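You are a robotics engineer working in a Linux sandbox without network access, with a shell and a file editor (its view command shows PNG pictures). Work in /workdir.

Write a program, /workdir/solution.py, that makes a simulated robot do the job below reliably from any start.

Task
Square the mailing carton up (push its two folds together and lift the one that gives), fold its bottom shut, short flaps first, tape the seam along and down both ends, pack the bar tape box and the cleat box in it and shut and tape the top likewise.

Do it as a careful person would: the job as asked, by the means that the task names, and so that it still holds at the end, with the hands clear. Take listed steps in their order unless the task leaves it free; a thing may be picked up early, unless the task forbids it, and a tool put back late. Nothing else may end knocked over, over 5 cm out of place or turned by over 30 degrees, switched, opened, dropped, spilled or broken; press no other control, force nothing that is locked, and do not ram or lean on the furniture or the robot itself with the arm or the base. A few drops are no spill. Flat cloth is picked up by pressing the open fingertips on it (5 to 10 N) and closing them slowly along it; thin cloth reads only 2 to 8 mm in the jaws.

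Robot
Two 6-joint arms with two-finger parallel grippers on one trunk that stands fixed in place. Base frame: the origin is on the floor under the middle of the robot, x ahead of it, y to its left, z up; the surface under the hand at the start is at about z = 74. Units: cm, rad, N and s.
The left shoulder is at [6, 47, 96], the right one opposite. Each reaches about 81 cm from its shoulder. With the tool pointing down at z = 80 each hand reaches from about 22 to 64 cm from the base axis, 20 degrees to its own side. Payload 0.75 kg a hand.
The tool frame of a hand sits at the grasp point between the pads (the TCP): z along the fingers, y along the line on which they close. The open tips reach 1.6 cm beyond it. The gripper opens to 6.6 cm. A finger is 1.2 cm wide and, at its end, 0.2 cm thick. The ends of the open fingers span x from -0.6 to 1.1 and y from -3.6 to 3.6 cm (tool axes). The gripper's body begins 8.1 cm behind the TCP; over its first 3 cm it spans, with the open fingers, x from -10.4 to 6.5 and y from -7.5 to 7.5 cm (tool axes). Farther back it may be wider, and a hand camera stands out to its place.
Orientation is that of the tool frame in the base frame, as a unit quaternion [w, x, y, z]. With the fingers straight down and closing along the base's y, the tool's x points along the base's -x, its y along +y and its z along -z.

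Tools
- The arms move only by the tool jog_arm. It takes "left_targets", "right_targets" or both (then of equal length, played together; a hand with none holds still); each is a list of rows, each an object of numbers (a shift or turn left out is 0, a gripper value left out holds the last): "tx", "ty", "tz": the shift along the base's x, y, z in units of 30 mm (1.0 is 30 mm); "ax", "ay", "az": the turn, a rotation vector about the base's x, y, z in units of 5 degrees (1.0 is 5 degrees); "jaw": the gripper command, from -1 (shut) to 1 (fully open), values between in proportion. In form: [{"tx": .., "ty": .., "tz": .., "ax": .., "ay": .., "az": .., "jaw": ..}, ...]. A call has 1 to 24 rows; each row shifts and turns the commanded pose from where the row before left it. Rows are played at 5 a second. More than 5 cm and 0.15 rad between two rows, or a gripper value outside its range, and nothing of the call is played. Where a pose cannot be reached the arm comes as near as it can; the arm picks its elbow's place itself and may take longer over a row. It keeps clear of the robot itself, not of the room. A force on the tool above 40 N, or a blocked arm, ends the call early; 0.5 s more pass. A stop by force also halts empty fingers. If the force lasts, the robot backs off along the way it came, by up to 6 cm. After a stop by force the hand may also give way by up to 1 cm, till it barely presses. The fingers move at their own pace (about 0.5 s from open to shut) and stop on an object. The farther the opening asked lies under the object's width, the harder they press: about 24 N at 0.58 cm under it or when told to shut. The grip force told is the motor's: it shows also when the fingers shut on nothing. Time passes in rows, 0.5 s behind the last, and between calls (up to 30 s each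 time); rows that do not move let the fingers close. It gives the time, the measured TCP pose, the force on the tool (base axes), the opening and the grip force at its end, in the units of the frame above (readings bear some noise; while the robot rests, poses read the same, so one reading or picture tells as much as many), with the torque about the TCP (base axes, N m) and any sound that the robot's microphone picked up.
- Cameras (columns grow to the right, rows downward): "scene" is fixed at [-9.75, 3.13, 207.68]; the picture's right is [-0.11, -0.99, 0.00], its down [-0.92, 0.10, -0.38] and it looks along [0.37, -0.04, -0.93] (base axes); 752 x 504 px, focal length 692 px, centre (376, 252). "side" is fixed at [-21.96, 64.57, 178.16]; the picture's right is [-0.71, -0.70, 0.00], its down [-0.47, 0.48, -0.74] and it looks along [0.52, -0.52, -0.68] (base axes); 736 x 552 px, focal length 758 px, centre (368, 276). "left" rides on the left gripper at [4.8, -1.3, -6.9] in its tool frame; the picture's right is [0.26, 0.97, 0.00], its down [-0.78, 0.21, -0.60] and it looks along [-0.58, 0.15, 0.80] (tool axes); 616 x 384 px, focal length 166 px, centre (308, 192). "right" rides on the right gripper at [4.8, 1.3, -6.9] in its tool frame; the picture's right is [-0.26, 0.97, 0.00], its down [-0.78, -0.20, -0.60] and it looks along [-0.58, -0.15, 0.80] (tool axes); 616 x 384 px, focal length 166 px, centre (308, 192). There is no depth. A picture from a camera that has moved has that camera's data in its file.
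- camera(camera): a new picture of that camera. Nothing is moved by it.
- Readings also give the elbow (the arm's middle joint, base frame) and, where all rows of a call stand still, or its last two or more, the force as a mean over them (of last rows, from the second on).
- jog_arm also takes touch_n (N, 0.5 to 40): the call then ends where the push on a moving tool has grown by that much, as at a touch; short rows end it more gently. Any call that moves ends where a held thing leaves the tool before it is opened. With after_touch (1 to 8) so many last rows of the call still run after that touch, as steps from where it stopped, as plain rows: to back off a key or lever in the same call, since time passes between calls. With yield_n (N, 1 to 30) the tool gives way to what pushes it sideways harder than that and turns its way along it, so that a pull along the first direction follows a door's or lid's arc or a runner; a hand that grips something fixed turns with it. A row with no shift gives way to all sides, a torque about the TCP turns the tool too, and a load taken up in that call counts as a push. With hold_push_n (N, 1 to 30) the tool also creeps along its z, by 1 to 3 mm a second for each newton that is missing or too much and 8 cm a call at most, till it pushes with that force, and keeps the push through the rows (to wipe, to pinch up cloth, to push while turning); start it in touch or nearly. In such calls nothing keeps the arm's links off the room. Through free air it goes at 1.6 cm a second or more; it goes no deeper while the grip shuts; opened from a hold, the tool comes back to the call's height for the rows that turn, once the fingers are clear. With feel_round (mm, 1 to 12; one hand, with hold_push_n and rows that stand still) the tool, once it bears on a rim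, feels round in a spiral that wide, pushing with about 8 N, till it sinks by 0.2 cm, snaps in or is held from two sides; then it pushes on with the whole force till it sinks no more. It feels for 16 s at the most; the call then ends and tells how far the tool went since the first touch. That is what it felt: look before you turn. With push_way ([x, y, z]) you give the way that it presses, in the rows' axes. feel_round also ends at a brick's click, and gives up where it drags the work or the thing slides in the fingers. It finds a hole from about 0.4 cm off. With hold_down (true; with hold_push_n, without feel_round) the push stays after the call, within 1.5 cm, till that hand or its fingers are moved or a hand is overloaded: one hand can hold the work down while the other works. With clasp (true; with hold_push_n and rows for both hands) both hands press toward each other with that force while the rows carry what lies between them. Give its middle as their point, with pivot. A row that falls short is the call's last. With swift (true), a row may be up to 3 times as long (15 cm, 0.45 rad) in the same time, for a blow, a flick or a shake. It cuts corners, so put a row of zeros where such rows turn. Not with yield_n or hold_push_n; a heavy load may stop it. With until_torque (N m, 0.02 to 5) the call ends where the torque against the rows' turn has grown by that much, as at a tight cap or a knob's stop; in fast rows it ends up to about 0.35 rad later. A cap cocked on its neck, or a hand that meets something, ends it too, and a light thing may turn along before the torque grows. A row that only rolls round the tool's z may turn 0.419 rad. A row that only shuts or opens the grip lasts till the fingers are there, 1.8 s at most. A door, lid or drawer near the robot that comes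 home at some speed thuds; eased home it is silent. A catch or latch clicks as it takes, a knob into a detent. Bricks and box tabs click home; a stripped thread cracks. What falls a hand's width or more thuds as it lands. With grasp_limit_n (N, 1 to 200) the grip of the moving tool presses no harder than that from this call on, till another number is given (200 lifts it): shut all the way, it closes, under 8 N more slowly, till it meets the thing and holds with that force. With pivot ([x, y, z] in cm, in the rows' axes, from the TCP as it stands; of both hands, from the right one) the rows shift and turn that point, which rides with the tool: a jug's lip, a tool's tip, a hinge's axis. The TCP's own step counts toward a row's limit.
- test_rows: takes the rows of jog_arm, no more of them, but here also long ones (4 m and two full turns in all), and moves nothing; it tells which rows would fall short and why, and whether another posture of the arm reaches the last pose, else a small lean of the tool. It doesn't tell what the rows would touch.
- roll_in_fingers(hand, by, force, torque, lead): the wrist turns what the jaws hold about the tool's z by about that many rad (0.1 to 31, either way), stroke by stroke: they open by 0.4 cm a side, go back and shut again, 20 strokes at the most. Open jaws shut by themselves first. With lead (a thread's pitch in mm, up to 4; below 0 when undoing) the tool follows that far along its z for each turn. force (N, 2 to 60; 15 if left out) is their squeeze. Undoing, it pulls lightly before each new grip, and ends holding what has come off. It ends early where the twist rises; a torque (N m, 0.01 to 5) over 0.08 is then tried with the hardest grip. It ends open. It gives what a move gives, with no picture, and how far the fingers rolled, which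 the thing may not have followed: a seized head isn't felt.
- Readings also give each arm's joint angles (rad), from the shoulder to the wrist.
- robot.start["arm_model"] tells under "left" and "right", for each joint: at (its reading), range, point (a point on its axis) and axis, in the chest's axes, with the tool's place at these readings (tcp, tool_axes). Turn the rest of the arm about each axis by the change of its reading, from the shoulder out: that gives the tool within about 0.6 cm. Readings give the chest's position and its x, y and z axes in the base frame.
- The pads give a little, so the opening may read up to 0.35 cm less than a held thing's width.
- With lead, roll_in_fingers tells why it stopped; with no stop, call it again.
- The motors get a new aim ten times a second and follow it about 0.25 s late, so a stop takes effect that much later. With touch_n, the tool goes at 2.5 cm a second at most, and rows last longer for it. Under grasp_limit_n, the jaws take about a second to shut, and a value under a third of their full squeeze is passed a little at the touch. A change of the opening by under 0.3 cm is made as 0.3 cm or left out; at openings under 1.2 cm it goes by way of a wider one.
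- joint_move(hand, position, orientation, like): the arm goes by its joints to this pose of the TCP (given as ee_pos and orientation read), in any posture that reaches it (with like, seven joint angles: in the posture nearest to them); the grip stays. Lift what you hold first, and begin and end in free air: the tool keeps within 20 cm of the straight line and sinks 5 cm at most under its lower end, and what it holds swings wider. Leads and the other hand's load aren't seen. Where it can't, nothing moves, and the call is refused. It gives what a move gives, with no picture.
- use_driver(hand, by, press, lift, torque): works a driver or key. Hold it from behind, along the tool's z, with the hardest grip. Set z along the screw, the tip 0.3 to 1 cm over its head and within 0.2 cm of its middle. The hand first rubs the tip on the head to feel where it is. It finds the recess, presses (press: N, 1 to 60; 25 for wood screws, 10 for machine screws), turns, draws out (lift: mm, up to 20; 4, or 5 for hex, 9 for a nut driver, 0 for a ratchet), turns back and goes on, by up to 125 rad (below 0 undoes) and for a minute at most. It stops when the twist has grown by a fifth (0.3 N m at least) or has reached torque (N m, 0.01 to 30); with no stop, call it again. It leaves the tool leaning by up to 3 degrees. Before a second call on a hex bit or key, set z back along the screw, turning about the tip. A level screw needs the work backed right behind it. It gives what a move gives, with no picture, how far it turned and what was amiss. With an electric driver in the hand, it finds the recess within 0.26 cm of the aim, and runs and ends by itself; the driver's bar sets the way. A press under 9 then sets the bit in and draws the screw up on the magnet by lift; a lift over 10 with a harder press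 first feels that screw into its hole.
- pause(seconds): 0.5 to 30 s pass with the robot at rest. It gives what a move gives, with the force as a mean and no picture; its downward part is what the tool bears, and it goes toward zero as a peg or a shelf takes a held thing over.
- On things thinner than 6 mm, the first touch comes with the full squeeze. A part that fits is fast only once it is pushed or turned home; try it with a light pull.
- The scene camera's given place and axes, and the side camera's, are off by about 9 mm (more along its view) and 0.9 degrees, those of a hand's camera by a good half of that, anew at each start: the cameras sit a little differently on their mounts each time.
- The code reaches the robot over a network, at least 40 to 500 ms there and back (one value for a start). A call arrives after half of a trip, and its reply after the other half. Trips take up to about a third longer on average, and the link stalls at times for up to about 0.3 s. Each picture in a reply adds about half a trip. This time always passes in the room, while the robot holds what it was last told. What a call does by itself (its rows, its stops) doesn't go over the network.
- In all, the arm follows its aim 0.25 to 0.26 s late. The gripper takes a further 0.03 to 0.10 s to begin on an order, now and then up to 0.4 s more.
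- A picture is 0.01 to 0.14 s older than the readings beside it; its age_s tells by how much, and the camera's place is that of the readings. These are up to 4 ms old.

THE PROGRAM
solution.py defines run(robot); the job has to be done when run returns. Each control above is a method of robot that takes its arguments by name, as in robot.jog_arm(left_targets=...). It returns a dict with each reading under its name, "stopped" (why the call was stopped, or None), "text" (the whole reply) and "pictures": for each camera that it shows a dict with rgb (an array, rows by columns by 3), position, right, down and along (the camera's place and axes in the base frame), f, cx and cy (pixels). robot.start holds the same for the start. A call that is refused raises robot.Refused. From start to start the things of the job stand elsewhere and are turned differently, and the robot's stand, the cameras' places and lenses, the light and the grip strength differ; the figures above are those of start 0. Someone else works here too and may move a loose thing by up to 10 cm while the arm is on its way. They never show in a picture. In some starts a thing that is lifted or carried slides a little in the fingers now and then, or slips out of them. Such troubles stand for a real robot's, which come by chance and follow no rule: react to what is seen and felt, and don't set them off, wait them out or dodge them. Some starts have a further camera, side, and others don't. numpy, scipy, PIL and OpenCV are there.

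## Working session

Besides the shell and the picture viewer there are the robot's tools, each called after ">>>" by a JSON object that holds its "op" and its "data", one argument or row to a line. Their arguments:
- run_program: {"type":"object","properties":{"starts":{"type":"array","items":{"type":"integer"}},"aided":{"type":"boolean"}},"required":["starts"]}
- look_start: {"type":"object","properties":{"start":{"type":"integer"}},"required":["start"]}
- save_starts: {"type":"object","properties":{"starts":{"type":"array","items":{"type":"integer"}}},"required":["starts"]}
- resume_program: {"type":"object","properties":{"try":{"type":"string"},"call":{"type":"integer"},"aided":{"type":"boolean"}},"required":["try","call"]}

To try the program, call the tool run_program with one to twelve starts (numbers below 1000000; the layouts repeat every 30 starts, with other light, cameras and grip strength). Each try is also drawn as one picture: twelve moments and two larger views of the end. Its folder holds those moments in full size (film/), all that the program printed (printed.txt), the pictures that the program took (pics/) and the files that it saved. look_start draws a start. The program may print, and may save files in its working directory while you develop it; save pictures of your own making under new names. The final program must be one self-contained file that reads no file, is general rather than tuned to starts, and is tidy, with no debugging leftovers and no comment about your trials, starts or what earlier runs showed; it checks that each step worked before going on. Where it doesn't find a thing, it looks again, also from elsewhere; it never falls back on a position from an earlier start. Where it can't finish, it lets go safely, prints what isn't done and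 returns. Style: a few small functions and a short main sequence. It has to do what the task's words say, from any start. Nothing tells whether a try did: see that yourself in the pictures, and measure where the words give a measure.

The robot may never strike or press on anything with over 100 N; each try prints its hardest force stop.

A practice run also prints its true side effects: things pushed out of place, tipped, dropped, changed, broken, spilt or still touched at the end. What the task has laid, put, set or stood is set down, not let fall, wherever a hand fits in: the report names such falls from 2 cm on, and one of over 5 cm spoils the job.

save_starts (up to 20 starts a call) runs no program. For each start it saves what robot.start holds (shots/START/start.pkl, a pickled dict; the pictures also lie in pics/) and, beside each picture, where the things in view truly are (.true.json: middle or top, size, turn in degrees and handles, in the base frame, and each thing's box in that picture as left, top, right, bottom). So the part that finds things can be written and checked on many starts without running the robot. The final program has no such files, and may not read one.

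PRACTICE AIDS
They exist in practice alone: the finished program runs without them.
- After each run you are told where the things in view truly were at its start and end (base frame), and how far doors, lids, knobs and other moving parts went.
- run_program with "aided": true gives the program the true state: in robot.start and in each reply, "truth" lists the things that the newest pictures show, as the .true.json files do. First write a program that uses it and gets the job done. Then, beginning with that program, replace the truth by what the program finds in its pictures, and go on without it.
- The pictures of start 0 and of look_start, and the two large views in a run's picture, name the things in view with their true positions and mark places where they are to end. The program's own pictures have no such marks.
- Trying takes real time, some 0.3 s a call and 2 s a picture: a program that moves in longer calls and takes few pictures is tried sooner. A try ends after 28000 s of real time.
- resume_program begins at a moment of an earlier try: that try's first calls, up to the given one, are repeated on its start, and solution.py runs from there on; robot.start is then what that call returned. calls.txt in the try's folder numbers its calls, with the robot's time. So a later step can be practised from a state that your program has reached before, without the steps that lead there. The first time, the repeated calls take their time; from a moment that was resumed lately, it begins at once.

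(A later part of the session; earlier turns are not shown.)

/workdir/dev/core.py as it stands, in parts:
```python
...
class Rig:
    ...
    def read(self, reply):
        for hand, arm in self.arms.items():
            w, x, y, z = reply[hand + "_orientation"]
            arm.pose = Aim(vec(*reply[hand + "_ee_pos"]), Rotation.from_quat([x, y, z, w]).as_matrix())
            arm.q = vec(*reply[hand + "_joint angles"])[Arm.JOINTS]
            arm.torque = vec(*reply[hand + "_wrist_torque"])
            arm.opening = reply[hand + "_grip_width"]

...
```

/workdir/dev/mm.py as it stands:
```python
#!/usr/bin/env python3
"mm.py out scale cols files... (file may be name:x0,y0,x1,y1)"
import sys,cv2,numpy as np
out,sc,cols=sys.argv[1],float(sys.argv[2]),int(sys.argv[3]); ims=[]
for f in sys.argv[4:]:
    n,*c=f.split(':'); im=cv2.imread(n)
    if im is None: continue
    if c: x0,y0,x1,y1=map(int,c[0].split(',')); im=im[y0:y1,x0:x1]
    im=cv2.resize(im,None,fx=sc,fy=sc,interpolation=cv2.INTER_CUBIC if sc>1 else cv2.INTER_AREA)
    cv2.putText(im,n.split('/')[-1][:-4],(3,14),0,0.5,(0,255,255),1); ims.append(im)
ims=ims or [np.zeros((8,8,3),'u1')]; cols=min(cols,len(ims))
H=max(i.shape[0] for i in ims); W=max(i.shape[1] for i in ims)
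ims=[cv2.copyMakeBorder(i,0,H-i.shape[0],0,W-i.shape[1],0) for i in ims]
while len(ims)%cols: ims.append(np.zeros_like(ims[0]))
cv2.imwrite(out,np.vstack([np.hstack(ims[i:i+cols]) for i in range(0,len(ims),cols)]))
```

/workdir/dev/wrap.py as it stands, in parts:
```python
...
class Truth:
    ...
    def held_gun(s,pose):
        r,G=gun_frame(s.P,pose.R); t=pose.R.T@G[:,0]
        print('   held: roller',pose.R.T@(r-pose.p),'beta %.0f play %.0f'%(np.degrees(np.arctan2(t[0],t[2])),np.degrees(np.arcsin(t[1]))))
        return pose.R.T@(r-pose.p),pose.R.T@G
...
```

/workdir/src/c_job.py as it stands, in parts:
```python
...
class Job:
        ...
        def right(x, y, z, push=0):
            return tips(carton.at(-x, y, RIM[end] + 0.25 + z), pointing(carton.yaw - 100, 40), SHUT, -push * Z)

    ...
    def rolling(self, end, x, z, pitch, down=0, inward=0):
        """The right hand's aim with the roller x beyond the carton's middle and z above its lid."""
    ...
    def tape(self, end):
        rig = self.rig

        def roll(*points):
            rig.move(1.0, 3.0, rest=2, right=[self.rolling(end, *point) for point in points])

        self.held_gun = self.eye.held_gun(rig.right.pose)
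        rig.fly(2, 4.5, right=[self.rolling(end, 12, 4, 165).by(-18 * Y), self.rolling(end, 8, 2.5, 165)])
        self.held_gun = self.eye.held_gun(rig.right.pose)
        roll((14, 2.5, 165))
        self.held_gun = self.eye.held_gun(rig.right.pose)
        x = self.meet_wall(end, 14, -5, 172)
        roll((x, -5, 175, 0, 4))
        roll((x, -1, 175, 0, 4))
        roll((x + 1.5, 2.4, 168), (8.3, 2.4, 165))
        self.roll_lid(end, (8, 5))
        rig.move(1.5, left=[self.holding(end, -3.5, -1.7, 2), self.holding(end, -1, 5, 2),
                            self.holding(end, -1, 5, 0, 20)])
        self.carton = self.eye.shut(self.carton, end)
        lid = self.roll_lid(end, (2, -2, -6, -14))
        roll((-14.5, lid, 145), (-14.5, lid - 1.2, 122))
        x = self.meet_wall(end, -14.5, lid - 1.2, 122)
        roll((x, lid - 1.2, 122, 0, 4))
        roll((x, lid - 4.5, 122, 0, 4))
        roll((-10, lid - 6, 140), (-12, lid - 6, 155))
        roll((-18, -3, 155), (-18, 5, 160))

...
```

View /workdir/m.png

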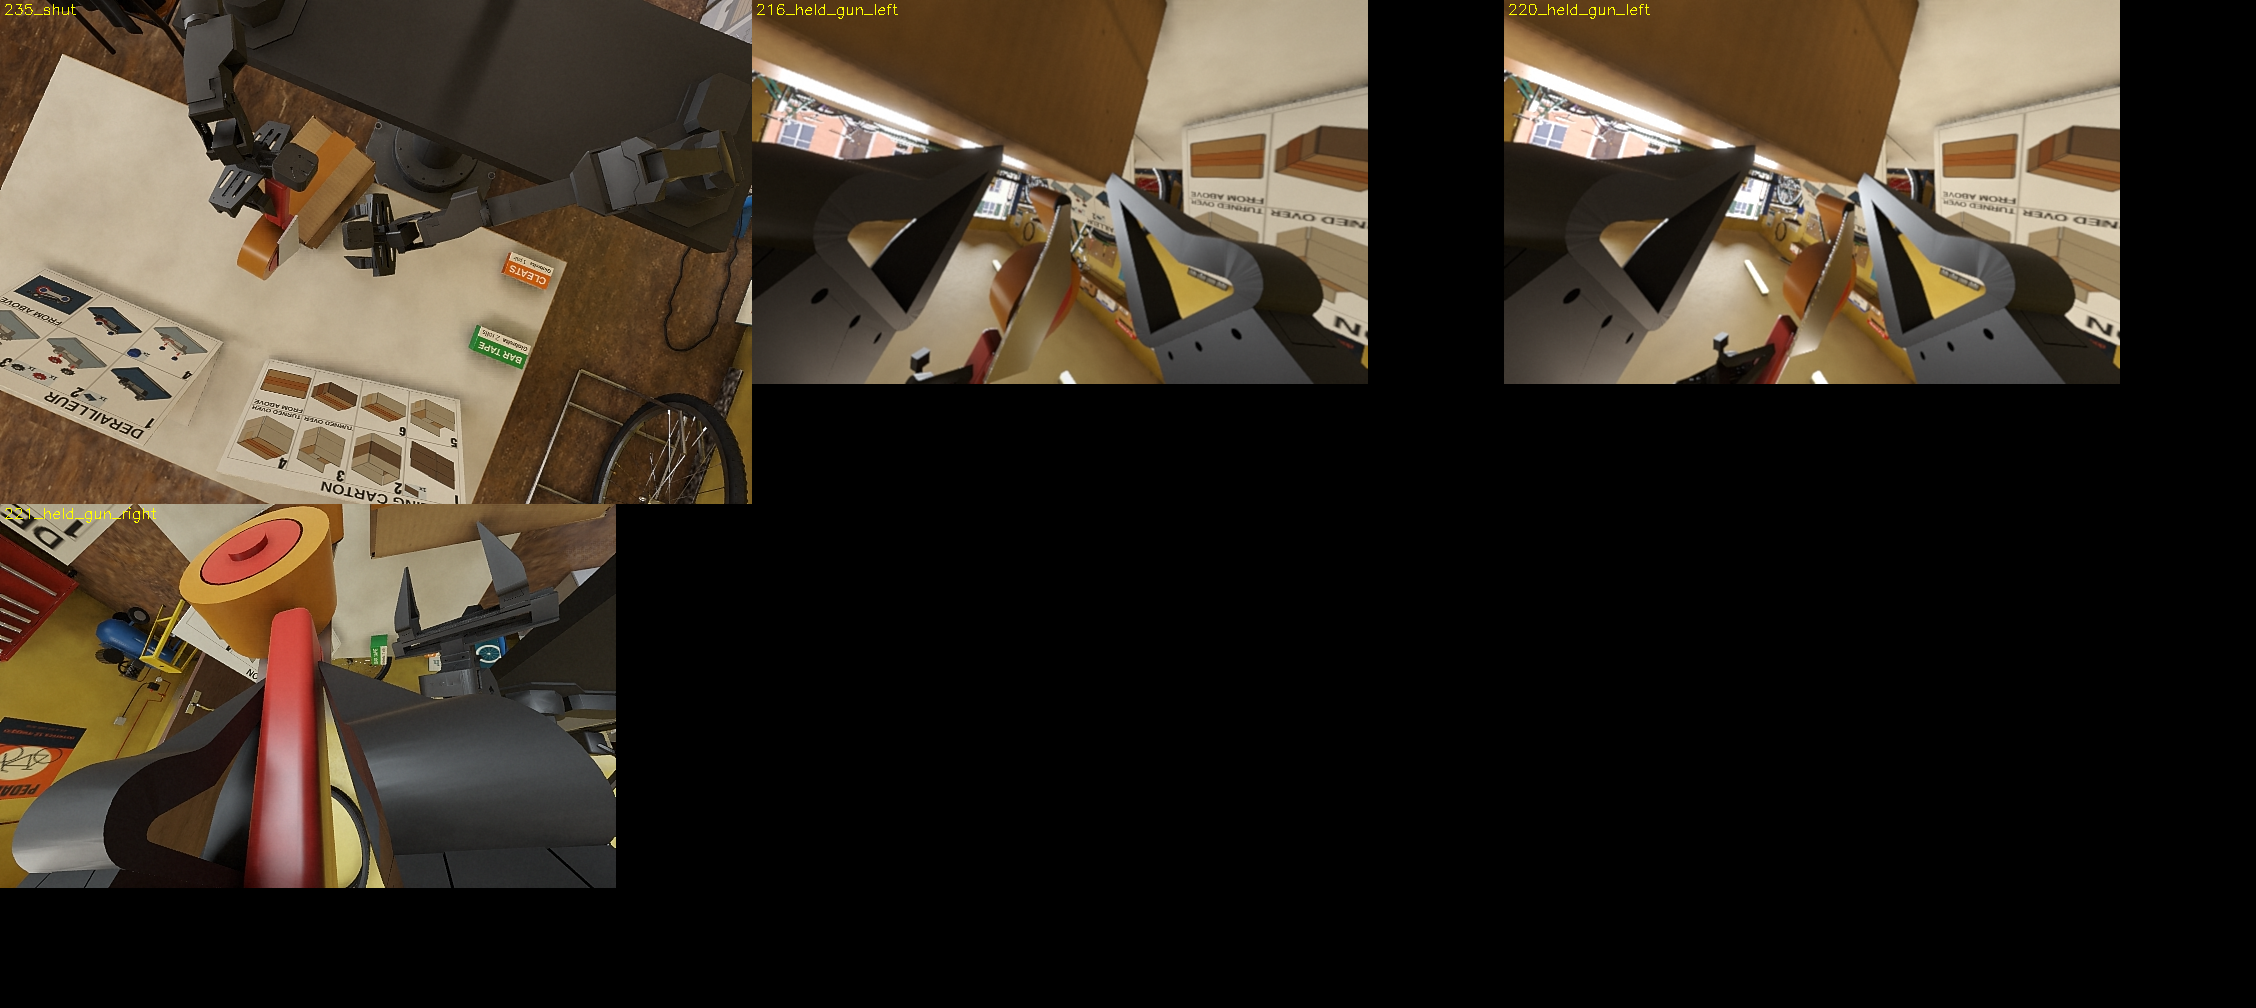

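```bash
cd /workdir && python3 - <<'E'
s=open('src/c_job.py').read()
s=s.replace('''        rig.fly(2, 4.5, right=[self.rolling(end, 12, 4, 165).by(-18 * Y), self.rolling(end, 8, 2.5, 165)])
        self.held_gun = self.eye.held_gun(rig.right.pose)
        roll((14, 2.5, 165))
        self.held_gun = self.eye.held_gun(rig.right.pose)
''','''        rig.fly(2, 4.5, right=[self.rolling(end, 12, 5, 165).by(-18 * Y), self.rolling(end, 12, 4, 165).by(-6 * Y)])
        self.held_gun = self.eye.held_gun(rig.right.pose)
        roll((14, 2.5, 165))
''')
open('src/c_job.py','w').write(s)
E
dev/prep from=068:back1 to=over inspect=bottom "x=rig.move(1.5,left=[job.holding('bottom',-1,5,2),job.holding('bottom',-3.5,-1.7,2),job.holding('bottom',-3.5,-1.7,0,20)]); job.tape('bottom')"
```

```text
resume 068_start1 call 210
```

>>> {"op": "resume_program", "data": {
  "try": "068_start1",
  "call": 210,
  "aided": true
}}

```text
start 1: the program ran to its end; ended at 531 s after 55 calls; force stops 0; side effects: none; picture: runs/078_start1/film.png
truly, at the start (base frame, cm): mailing carton middle [45.1, -15.7, 74.2], turned -55.0 degrees; bar tape box middle [57.0, 7.0, 76.5], turned -90.0 degrees; mailing carton inside top [41.4, -18.3, 81.3], turned -55.0 degrees; cleat box middle [42.5, 4.6, 75.5], turned -46.0 degrees; mailing carton back bottom flap middle [46.1, -32.2, 75.1], turned to 0.0 degrees (shut 90.0, open 0.0); mailing carton back wall middle [53.2, -27.2, 75.1], turned to 178.0 degrees (shut 90.0, open 0.0); mailing carton front bottom flap middle [38.0, -20.7, 74.2], turned to 0.0 degrees (shut 90.0, open 0.0); mailing carton left bottom flap middle [36.6, -18.0, 74.8], turned to 0.0 degrees (shut 90.0, open 0.0); mailing carton left wall middle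 [43.3, -13.3, 74.8], turned to 2.0 degrees (shut 90.0, open 0.0); mailing carton back top flap middle [60.2, -22.2, 75.1], turned to 0.0 degrees (shut 90.0, open 0.0); red tape gun middle [53.7, -53.2, 76.9], turned 15.0 degrees; mailing carton front top flap middle [52.1, -10.8, 74.2], turned to 0.0 degrees (shut 90.0, open 0.0); mailing carton left top flap middle [50.1, -8.5, 74.8], turned to 0.0 degrees (shut 90.0, open 0.0)
truly, at the end (base frame, cm): mailing carton middle [35.7, -25.4, 86.1], turned -13.0 degrees; bar tape box middle [52.6, 27.1, 76.5], turned -89.0 degrees; mailing carton inside top [37.4, -18.4, 90.6], turned -13.0 degrees; cleat box middle [35.4, 27.0, 75.5], turned -89.0 degrees; mailing carton front bottom flap middle [36.5, -21.9, 91.2], turned to 90.2 degrees (shut 90.0, open 0.0); mailing carton left bottom flap middle [30.6, -16.7, 90.8], turned to 90.2 degrees (shut 90.0, open 0.0); mailing carton right bottom flap middle [43.5, -20.0, 90.7], turned to 91.3 degrees (shut 90.0, open 0.0); mailing carton back bottom flap middle [37.6, -14.7, 91.2], turned to 90.4 degrees (shut 90.0, open 0.0); mailing carton left wall middle [27.1, -16.0, 86.1], turned to 92.5 degrees (shut 90.0, open 0.0); mailing carton front top flap middle [35.7, -25.4, 77.5], turned to 0.3 degrees (shut 90.0, open 0.0); mailing carton right wall middle [47.0, -20.6, 86.1], turned to 92.5 degrees (shut 90.0, open 0.0); mailing carton back wall middle [38.4, -11.3, 86.1], turned to 87.5 degrees (shut 90.0, open 0.0); mailing carton left top flap middle [27.1, -16.0, 77.9], turned to 0.0 degrees (shut 90.0, open 0.0); mailing carton back top flap middle [38.4, -11.3, 77.5], turned to -0.0 degrees (shut 90.0, open 0.0); red tape gun middle [54.5, -53.5, 76.9], turned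 13.0 degrees
truly, parts that move: mailing carton back bottom flap turns from 90 (shut) to 0 (open) degrees: 0 at the start, 0 to 90.4 on the way, 90.4 at the end; mailing carton back wall turns from 90 (shut) to 0 (open) degrees: 178 at the start, 87.4 to 178 on the way, 87.5 at the end; mailing carton front bottom flap turns from 90 (shut) to 0 (open) degrees: 0 at the start, 0 to 90.3 on the way, 90.2 at the end; mailing carton left bottom flap turns from 90 (shut) to 0 (open) degrees: 0 at the start, 0 to 90.5 on the way, 90.2 at the end; mailing carton left wall turns from 90 (shut) to 0 (open) degrees: 2 at the start, 2 to 92.6 on the way, 92.5 at the end; mailing carton back top flap turns from 90 (shut) to 0 (open) degrees: 0 at the start, -1.7 to 0.6 on the way, -0 at the end; mailing carton front top flap turns from 90 (shut) to 0 (open) degrees: 0 at the start, 0 to 1.3 on the way, 0.3 at the end; mailing carton left top flap turns from 90 (shut) to 0 (open) degrees: 0 at the start, 0 to 0 on the way, 0 at the end
```

```bash
cd /workdir && d=$(dev/last); dev/log | cut -c1-200;  python3 dev/mm.py m.png 1.0 3 $d/i_near.png $d/i_far.png $(ls $d/*held_gun_right.png | tail -1)
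```

```text
 held: roller [ 8.41  5.58 18.32] beta 25 play 6
 held: roller [ 8.68  5.   18.41] beta 25 play 5
 see 233 shut (37.8, -18.6, 171.0) box [36.9, -25.7, 86.1] yaw -9 tilt 90 wall 92.5 b:90,91,90,90 t:0,0,1,0
== back1 245 t 470.6 real 120
 see 253 gun (54.5, -53.5, 13.0)
 see 256 shut (37.0, -18.4, 167.0) box [35.7, -25.4, 86.1] yaw -13 tilt 90 wall 92.5 b:90,91,90,90 t:0,0,0,-0
end 265 real 188
```

View /workdir/m.png

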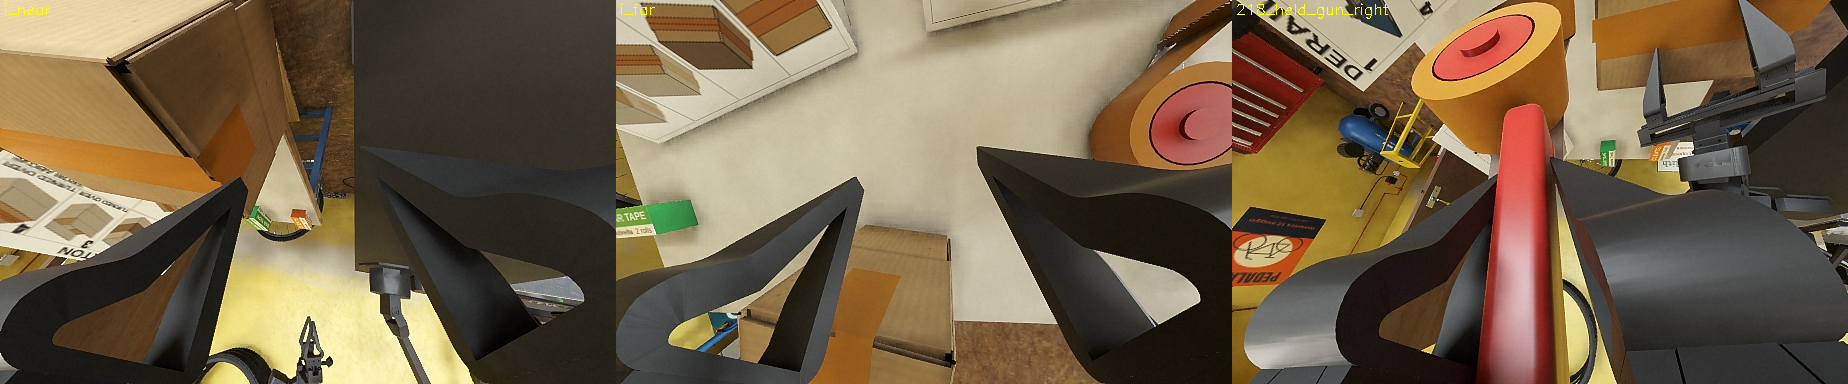

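```bash
cd /workdir && cat src/a_base.py && cat src/b_eye.py && wc src/*.py
```

```text
"""Squares a flat mailing carton up, tapes its bottom, packs two boxes and tapes its top.

Units are cm, N and degrees, in the robot's base frame. In a carton's own frame x runs
along the seam, y across it and z up from the table.
"""
from contextlib import suppress
from typing import NamedTuple

import cv2
import numpy as np
from scipy.optimize import minimize
from scipy.spatial.transform import Rotation

TABLE = 74.0
LENGTH, WIDTH, DEPTH, BOARD = 20.0, 14.0, 10.1, 0.35
LONG_FLAP, SHORT_FLAP = 7.0, 6.6
RIM = {"bottom": 17.15, "top": 10.35}       # height of the walls' upper edge with that end up
BOXES = {"bar tape box": (11.0, 5.2, 5.0), "cleat box": (9.5, 4.8, 3.0)}
ROLLER = np.array([14.15, -5.05, 0.0])      # in the gun's frame: x to the nose, z across it
HANDLE = np.array([-5.5, -1.73, 0.0])
GUN_WEIGHT = 4.5
GUN_MIDDLE = 2.9                            # height of that frame while the gun lies
OPEN, SHUT, FINGERTIP = 6.6, 0.0, 1.6
SIDES = {"left": 1, "right": -1}
X, Y, Z = np.eye(3)


class Trouble(Exception):
    """A step did not go as it should."""


class Slipped(Trouble):
    """Something left the fingers."""


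def require(condition, complaint):
    if not condition:
        raise Trouble(complaint)


# ---------------------------------------------------------------- geometry

def vec(*numbers):
    return np.array(numbers, float)


def sin(degrees):
    return np.sin(np.radians(degrees))


def cos(degrees):
    return np.cos(np.radians(degrees))


def wrap(angle, period=360):
    return (angle + period / 2) % period - period / 2


def exp(rotation_vector):
    return Rotation.from_rotvec(rotation_vector).as_matrix()


def log(rotation):
    return Rotation.from_matrix(rotation).as_rotvec()


def turn(axis, degrees):
    return exp(axis * np.radians(degrees))


def pointing(heading, tilt, roll=0):
    """Tool axes whose fingers lean from straight down by tilt towards the heading."""
    return turn(Z, heading) @ turn(Y, -tilt) @ np.diag([-1.0, 1.0, -1.0]) @ turn(Z, roll)


class Spot(NamedTuple):
    """Where a thing stands on the table."""
    x: float
    y: float
    yaw: float

    def at(self, x=0.0, y=0.0, z=0.0):
        return vec(self.x, self.y, TABLE) + self.way(x, y, z)

    def way(self, x=0.0, y=0.0, z=0.0):
        return turn(Z, self.yaw) @ vec(x, y, z)

    def moved(self, x=0.0, y=0.0):
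        return Spot(*self.at(x, y)[:2], self.yaw)

    def towards(self, other, share):
        return Spot(*(vec(*self) + share * (vec(*other) - vec(*self))))

    def near(self, other, distance, angle):
        return np.hypot(self.x - other.x, self.y - other.y) < distance and abs(wrap(self.yaw - other.yaw)) < angle


class Aim(NamedTuple):
    """A tool pose, with the jaws' opening and the force that the hand is to put on the work."""
    p: np.ndarray
    R: np.ndarray
    jaws: float = None
    push: np.ndarray = np.zeros(3)

    def by(self, shift):
        return self._replace(p=self.p + shift)


def tips(point, R, jaws=None, push=np.zeros(3), x=0.0, y=0.0):
    """The aim that brings the fingers' end, or a place x, y on it, to the point."""
    return Aim(point - R @ vec(x, y, FINGERTIP), R, jaws, push)


# ---------------------------------------------------------------- moving

class Arm:
    """One arm's kinematics, and the lead that its soft, sticking joints need."""
    JOINTS = [0, 1, 3, 4, 5, 6]
    STIFFNESS = vec(68, 200, 300, 26, 75, 22) * 100      # N cm / rad
    STICTION = vec(4.5, 9.5, 6.5, 3, 1.5, 1.5) / 1000     # rad

    def __init__(self, model, chest):
        self.rest, self.limits, points, axes = (np.array(model[key], float)[self.JOINTS]
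                                                for key in ("at", "range", "point", "axis"))
        self.points = points + chest
        self.axes = axes / np.linalg.norm(axes, axis=1, keepdims=True)
        self.tool = vec(*model["tcp"]) + chest
        self.load = 0.0
        self.tool_axes = Rotation.from_matrix(np.transpose(model["tool_axes"])).as_matrix()

    def forward(self, q):
        """Tool position, tool axes and Jacobian at the joint angles q."""
        R, shift, points, axes = np.eye(3), np.zeros(3), [], []
        for point, axis, joint in zip(self.points, self.axes, exp(self.axes * (q - self.rest)[:, None])):
            points.append(R @ point + shift)
            axes.append(R @ axis)
            shift, R = shift + R @ (point - joint @ point), R @ joint
        p = R @ self.tool + shift
        return p, R @ self.tool_axes, np.vstack([np.cross(axes, p - points).T, np.transpose(axes)])

    def inverse(self, aim, q):
        """Joint angles for the aim, sought from q on, and how far they leave the tool off it."""
        weights = vec(1, 1, 1, 20, 20, 20)
        for _ in range(50):
            p, R, J = self.forward(q)
            error, J = weights * np.r_[aim.p - p, log(aim.R @ R.T)], weights[:, None] * J
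            if np.linalg.norm(error) < 0.02:
                break
            step = np.linalg.solve(J.T @ J + np.eye(6), J.T @ error)
            q = np.clip(q + step * min(1, 0.3 / np.abs(step).max()), *self.limits.T)
        return q, np.linalg.norm(error)

    def posture(self, aim, q):
        """The joint angles for the aim with the wrist bent the usual way."""
        found = []
        for wrist in [q[3:]] + [(twist, 1.2, roll) for twist in (-1, 1) for roll in (-2, 0, 2)]:
            goal, error = self.inverse(aim, np.r_[q[:3], wrist])
            if error < 0.1 and goal[4] > 0:
                if np.abs(goal - q).max() < 0.7:
                    return goal
                found.append(goal)
        require(found, "a place is out of the arm's reach")
        return min(found, key=lambda g: np.abs(g - q).sum())

    def stretch(self, aim):
        """The distance from the shoulder to the wrist at this aim."""
        return np.linalg.norm(aim.p - 20 * aim.R[:, 2] - self.points[1])

    def lead(self, aim, q, slip):
        """How far the command has to be ahead of the tool, as a shift and a rotation vector."""
        J = self.forward(q)[2]
        return J @ (self.STICTION * slip + J[:3].T @ (aim.push + self.load * Z) / self.STIFFNESS)

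    def reset(self):
        """Takes note that the command has been set to the measured pose."""
        self.aim = self.command = self.pose
        self.slip, self.bias = np.zeros(6), np.zeros(6)

    def anchor(self):
        """Makes the measured pose the aim, so that the next move makes up for what it is off."""
        self.aim = self.aim._replace(p=self.pose.p, R=self.pose.R, jaws=None)
        gap = np.r_[self.command.p - self.aim.p, log(self.command.R @ self.aim.R.T)]
        self.bias = gap - self.lead(self.aim, self.q, self.slip)

    def rows(self, aims):
        """One row of jog_arm for each aim, each with the state that it leaves."""
        q, slip, last = self.inverse(self.aim, self.q)[0], self.slip, self.command
        for aim in aims:
            goal, error = self.inverse(aim, q)
            require(error < 0.6, "a way is out of the arm's reach")
            q, slip = goal, np.clip(slip + (goal - q) / 0.002, -1, 1)
            lead = self.lead(aim, q, slip) + self.bias
            command = Aim(aim.p + lead[:3], exp(lead[3:]) @ aim.R)
            numbers = np.r_[(command.p - last.p) / 3, np.degrees(log(command.R @ last.R.T)) / 5]
            row = dict(zip(("tx", "ty", "tz", "ax", "ay", "az"), numbers.tolist()))
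            if aim.jaws is not None:
                row["jaw"] = float(2 * aim.jaws / OPEN - 1)
            last = command
            yield row, (aim, command, slip)


def between(start, goal, share):
    return Aim(start.p + share * (goal.p - start.p), exp(share * log(goal.R @ start.R.T)) @ start.R,
               goal.jaws, start.push + share * (goal.push - start.push))


def rows_needed(start, goal, step, swing):
    shift = np.linalg.norm(goal.p - start.p) / step + np.linalg.norm(goal.push - start.push) / 3
    return int(max(1, shift + 0.99, np.linalg.norm(log(goal.R @ start.R.T)) / np.radians(swing) + 0.99))


def listed(aims):
    return aims if isinstance(aims, list) else [aims]


class Rig:
    """Both arms, moved along straight lines between aims."""

    def __init__(self, robot):
        self.robot = robot
        chest = vec(*robot.start["chest position"])
        self.arms = {hand: Arm(robot.start["arm_model"][hand], chest) for hand in SIDES}
        self.left, self.right = self.arms["left"], self.arms["right"]
        self.read(robot.start)
        for arm in self.arms.values():
            arm.reset()

    def read(self, reply):
        for hand, arm in self.arms.items():
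            w, x, y, z = reply[hand + "_orientation"]
            arm.pose = Aim(vec(*reply[hand + "_ee_pos"]), Rotation.from_quat([x, y, z, w]).as_matrix())
            arm.q = vec(*reply[hand + "_joint angles"])[Arm.JOINTS]
            arm.torque = vec(*reply[hand + "_wrist_torque"])
            arm.opening = reply[hand + "_grip_width"]

    def wait(self, seconds):
        self.read(self.robot.pause(seconds=seconds))

    def move(self, step=3.0, swing=6.0, rest=0, limit=None, **ways):
        """Takes the named hands through their aims together, by at most step and swing a row."""
        ways = {hand: [self.arms[hand].aim] + listed(aims) for hand, aims in ways.items()}
        paths = {hand: [] for hand in ways}
        for i in range(1, max(map(len, ways.values()))):
            legs = {hand: (way + way[-1:] * i)[i - 1:i + 1] for hand, way in ways.items()}
            count = max(rows_needed(*leg, step, swing) for leg in legs.values())
            for hand, leg in legs.items():
                paths[hand] += [between(*leg, (k + 1) / count) for k in range(count)]
        plans = {hand: list(self.arms[hand].rows(path + path[-1:] * rest)) for hand, path in paths.items()}
        options = {} if limit is None else {"grasp_limit_n": limit}
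        while all(plans.values()):
            self.play({hand: plan[:24] for hand, plan in plans.items()}, options)
            plans = {hand: plan[24:] for hand, plan in plans.items()}

    def play(self, plans, options):
        targets = {hand + "_targets": [row for row, _ in plan] for hand, plan in plans.items()}
        try:
            reply = self.robot.jog_arm(**targets, **options)
        except self.robot.Refused as refusal:
            raise Trouble(f"a move was refused: {refusal}")
        self.read(reply)
        for hand, plan in plans.items():
            arm = self.arms[hand]
            arm.aim, arm.command, arm.slip = plan[-1][1]
        if reply["stopped"]:
            for arm in self.arms.values():
                arm.reset()
            raise (Slipped if "left the tool" in reply["stopped"] else Trouble)(reply["stopped"])

    def fly(self, step=3.5, swing=6.5, **ways):
        """A move through free air, in which the wrists turn the way round that their joints allow."""
        paths = {hand: [] for hand in ways}
        for hand, aims in ways.items():
            arm = self.arms[hand]
            last, q = arm.aim, arm.q
            for aim in listed(aims):
                goal = arm.posture(aim, q)
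                for share in (0.25, 0.5, 0.75):
                    point = between(last, aim, share)
                    if np.abs(goal - q).max() > 0.7:
                        point = point._replace(R=arm.forward(q + share * (goal - q))[1])
                    paths[hand].append(point)
                paths[hand].append(aim)
                last, q = aim, goal
        self.move(step, swing, **paths)
        for hand in ways:
            self.arms[hand].anchor()

    def shift(self, hand, by, step=2.0):
        self.move(step, **{hand: self.arms[hand].aim.by(by)._replace(jaws=None, push=np.zeros(3))})

    def touch(self, hand, way, reach):
        """Feels forward in short steps till the tool lags behind its aim, and tells where it then is."""
        arm = self.arms[hand]
        self.shift(hand, 0.4 * way)
        arm.anchor()
        for _ in range(int(reach / 0.3)):
            self.shift(hand, 0.3 * way)
            if (arm.aim.p - arm.pose.p) @ way > 0.45:
                return arm.pose.p
        raise Trouble("the hand finds nothing where it feels")

    def grip(self, hand, jaws, limit=200):
        self.move(rest=4, limit=limit, **{hand: self.arms[hand].aim._replace(jaws=jaws)})
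        return self.arms[hand].opening

    def stand_back(self, hands=tuple(SIDES)):
        """Takes the hands up and aside, out of the scene camera's view of the work."""
        ways = {}
        for hand in hands:
            aim, side = self.arms[hand].aim, SIDES[hand]
            ways[hand] = [Aim(aim.p + vec(0, 3 * side, np.clip(102 - aim.p[2], 0, 14)), aim.R),
                          Aim(vec(30, 40 * side, 103), pointing(-25 * side, 10))]
        self.fly(**ways)


class Eye:
    def __init__(self, robot):
        self.robot = robot
  313  1576 12812 src/a_base.py
    5     8    71 src/b_eye.py
  413  2322 20579 src/c_job.py
  731  3906 33462 total
```

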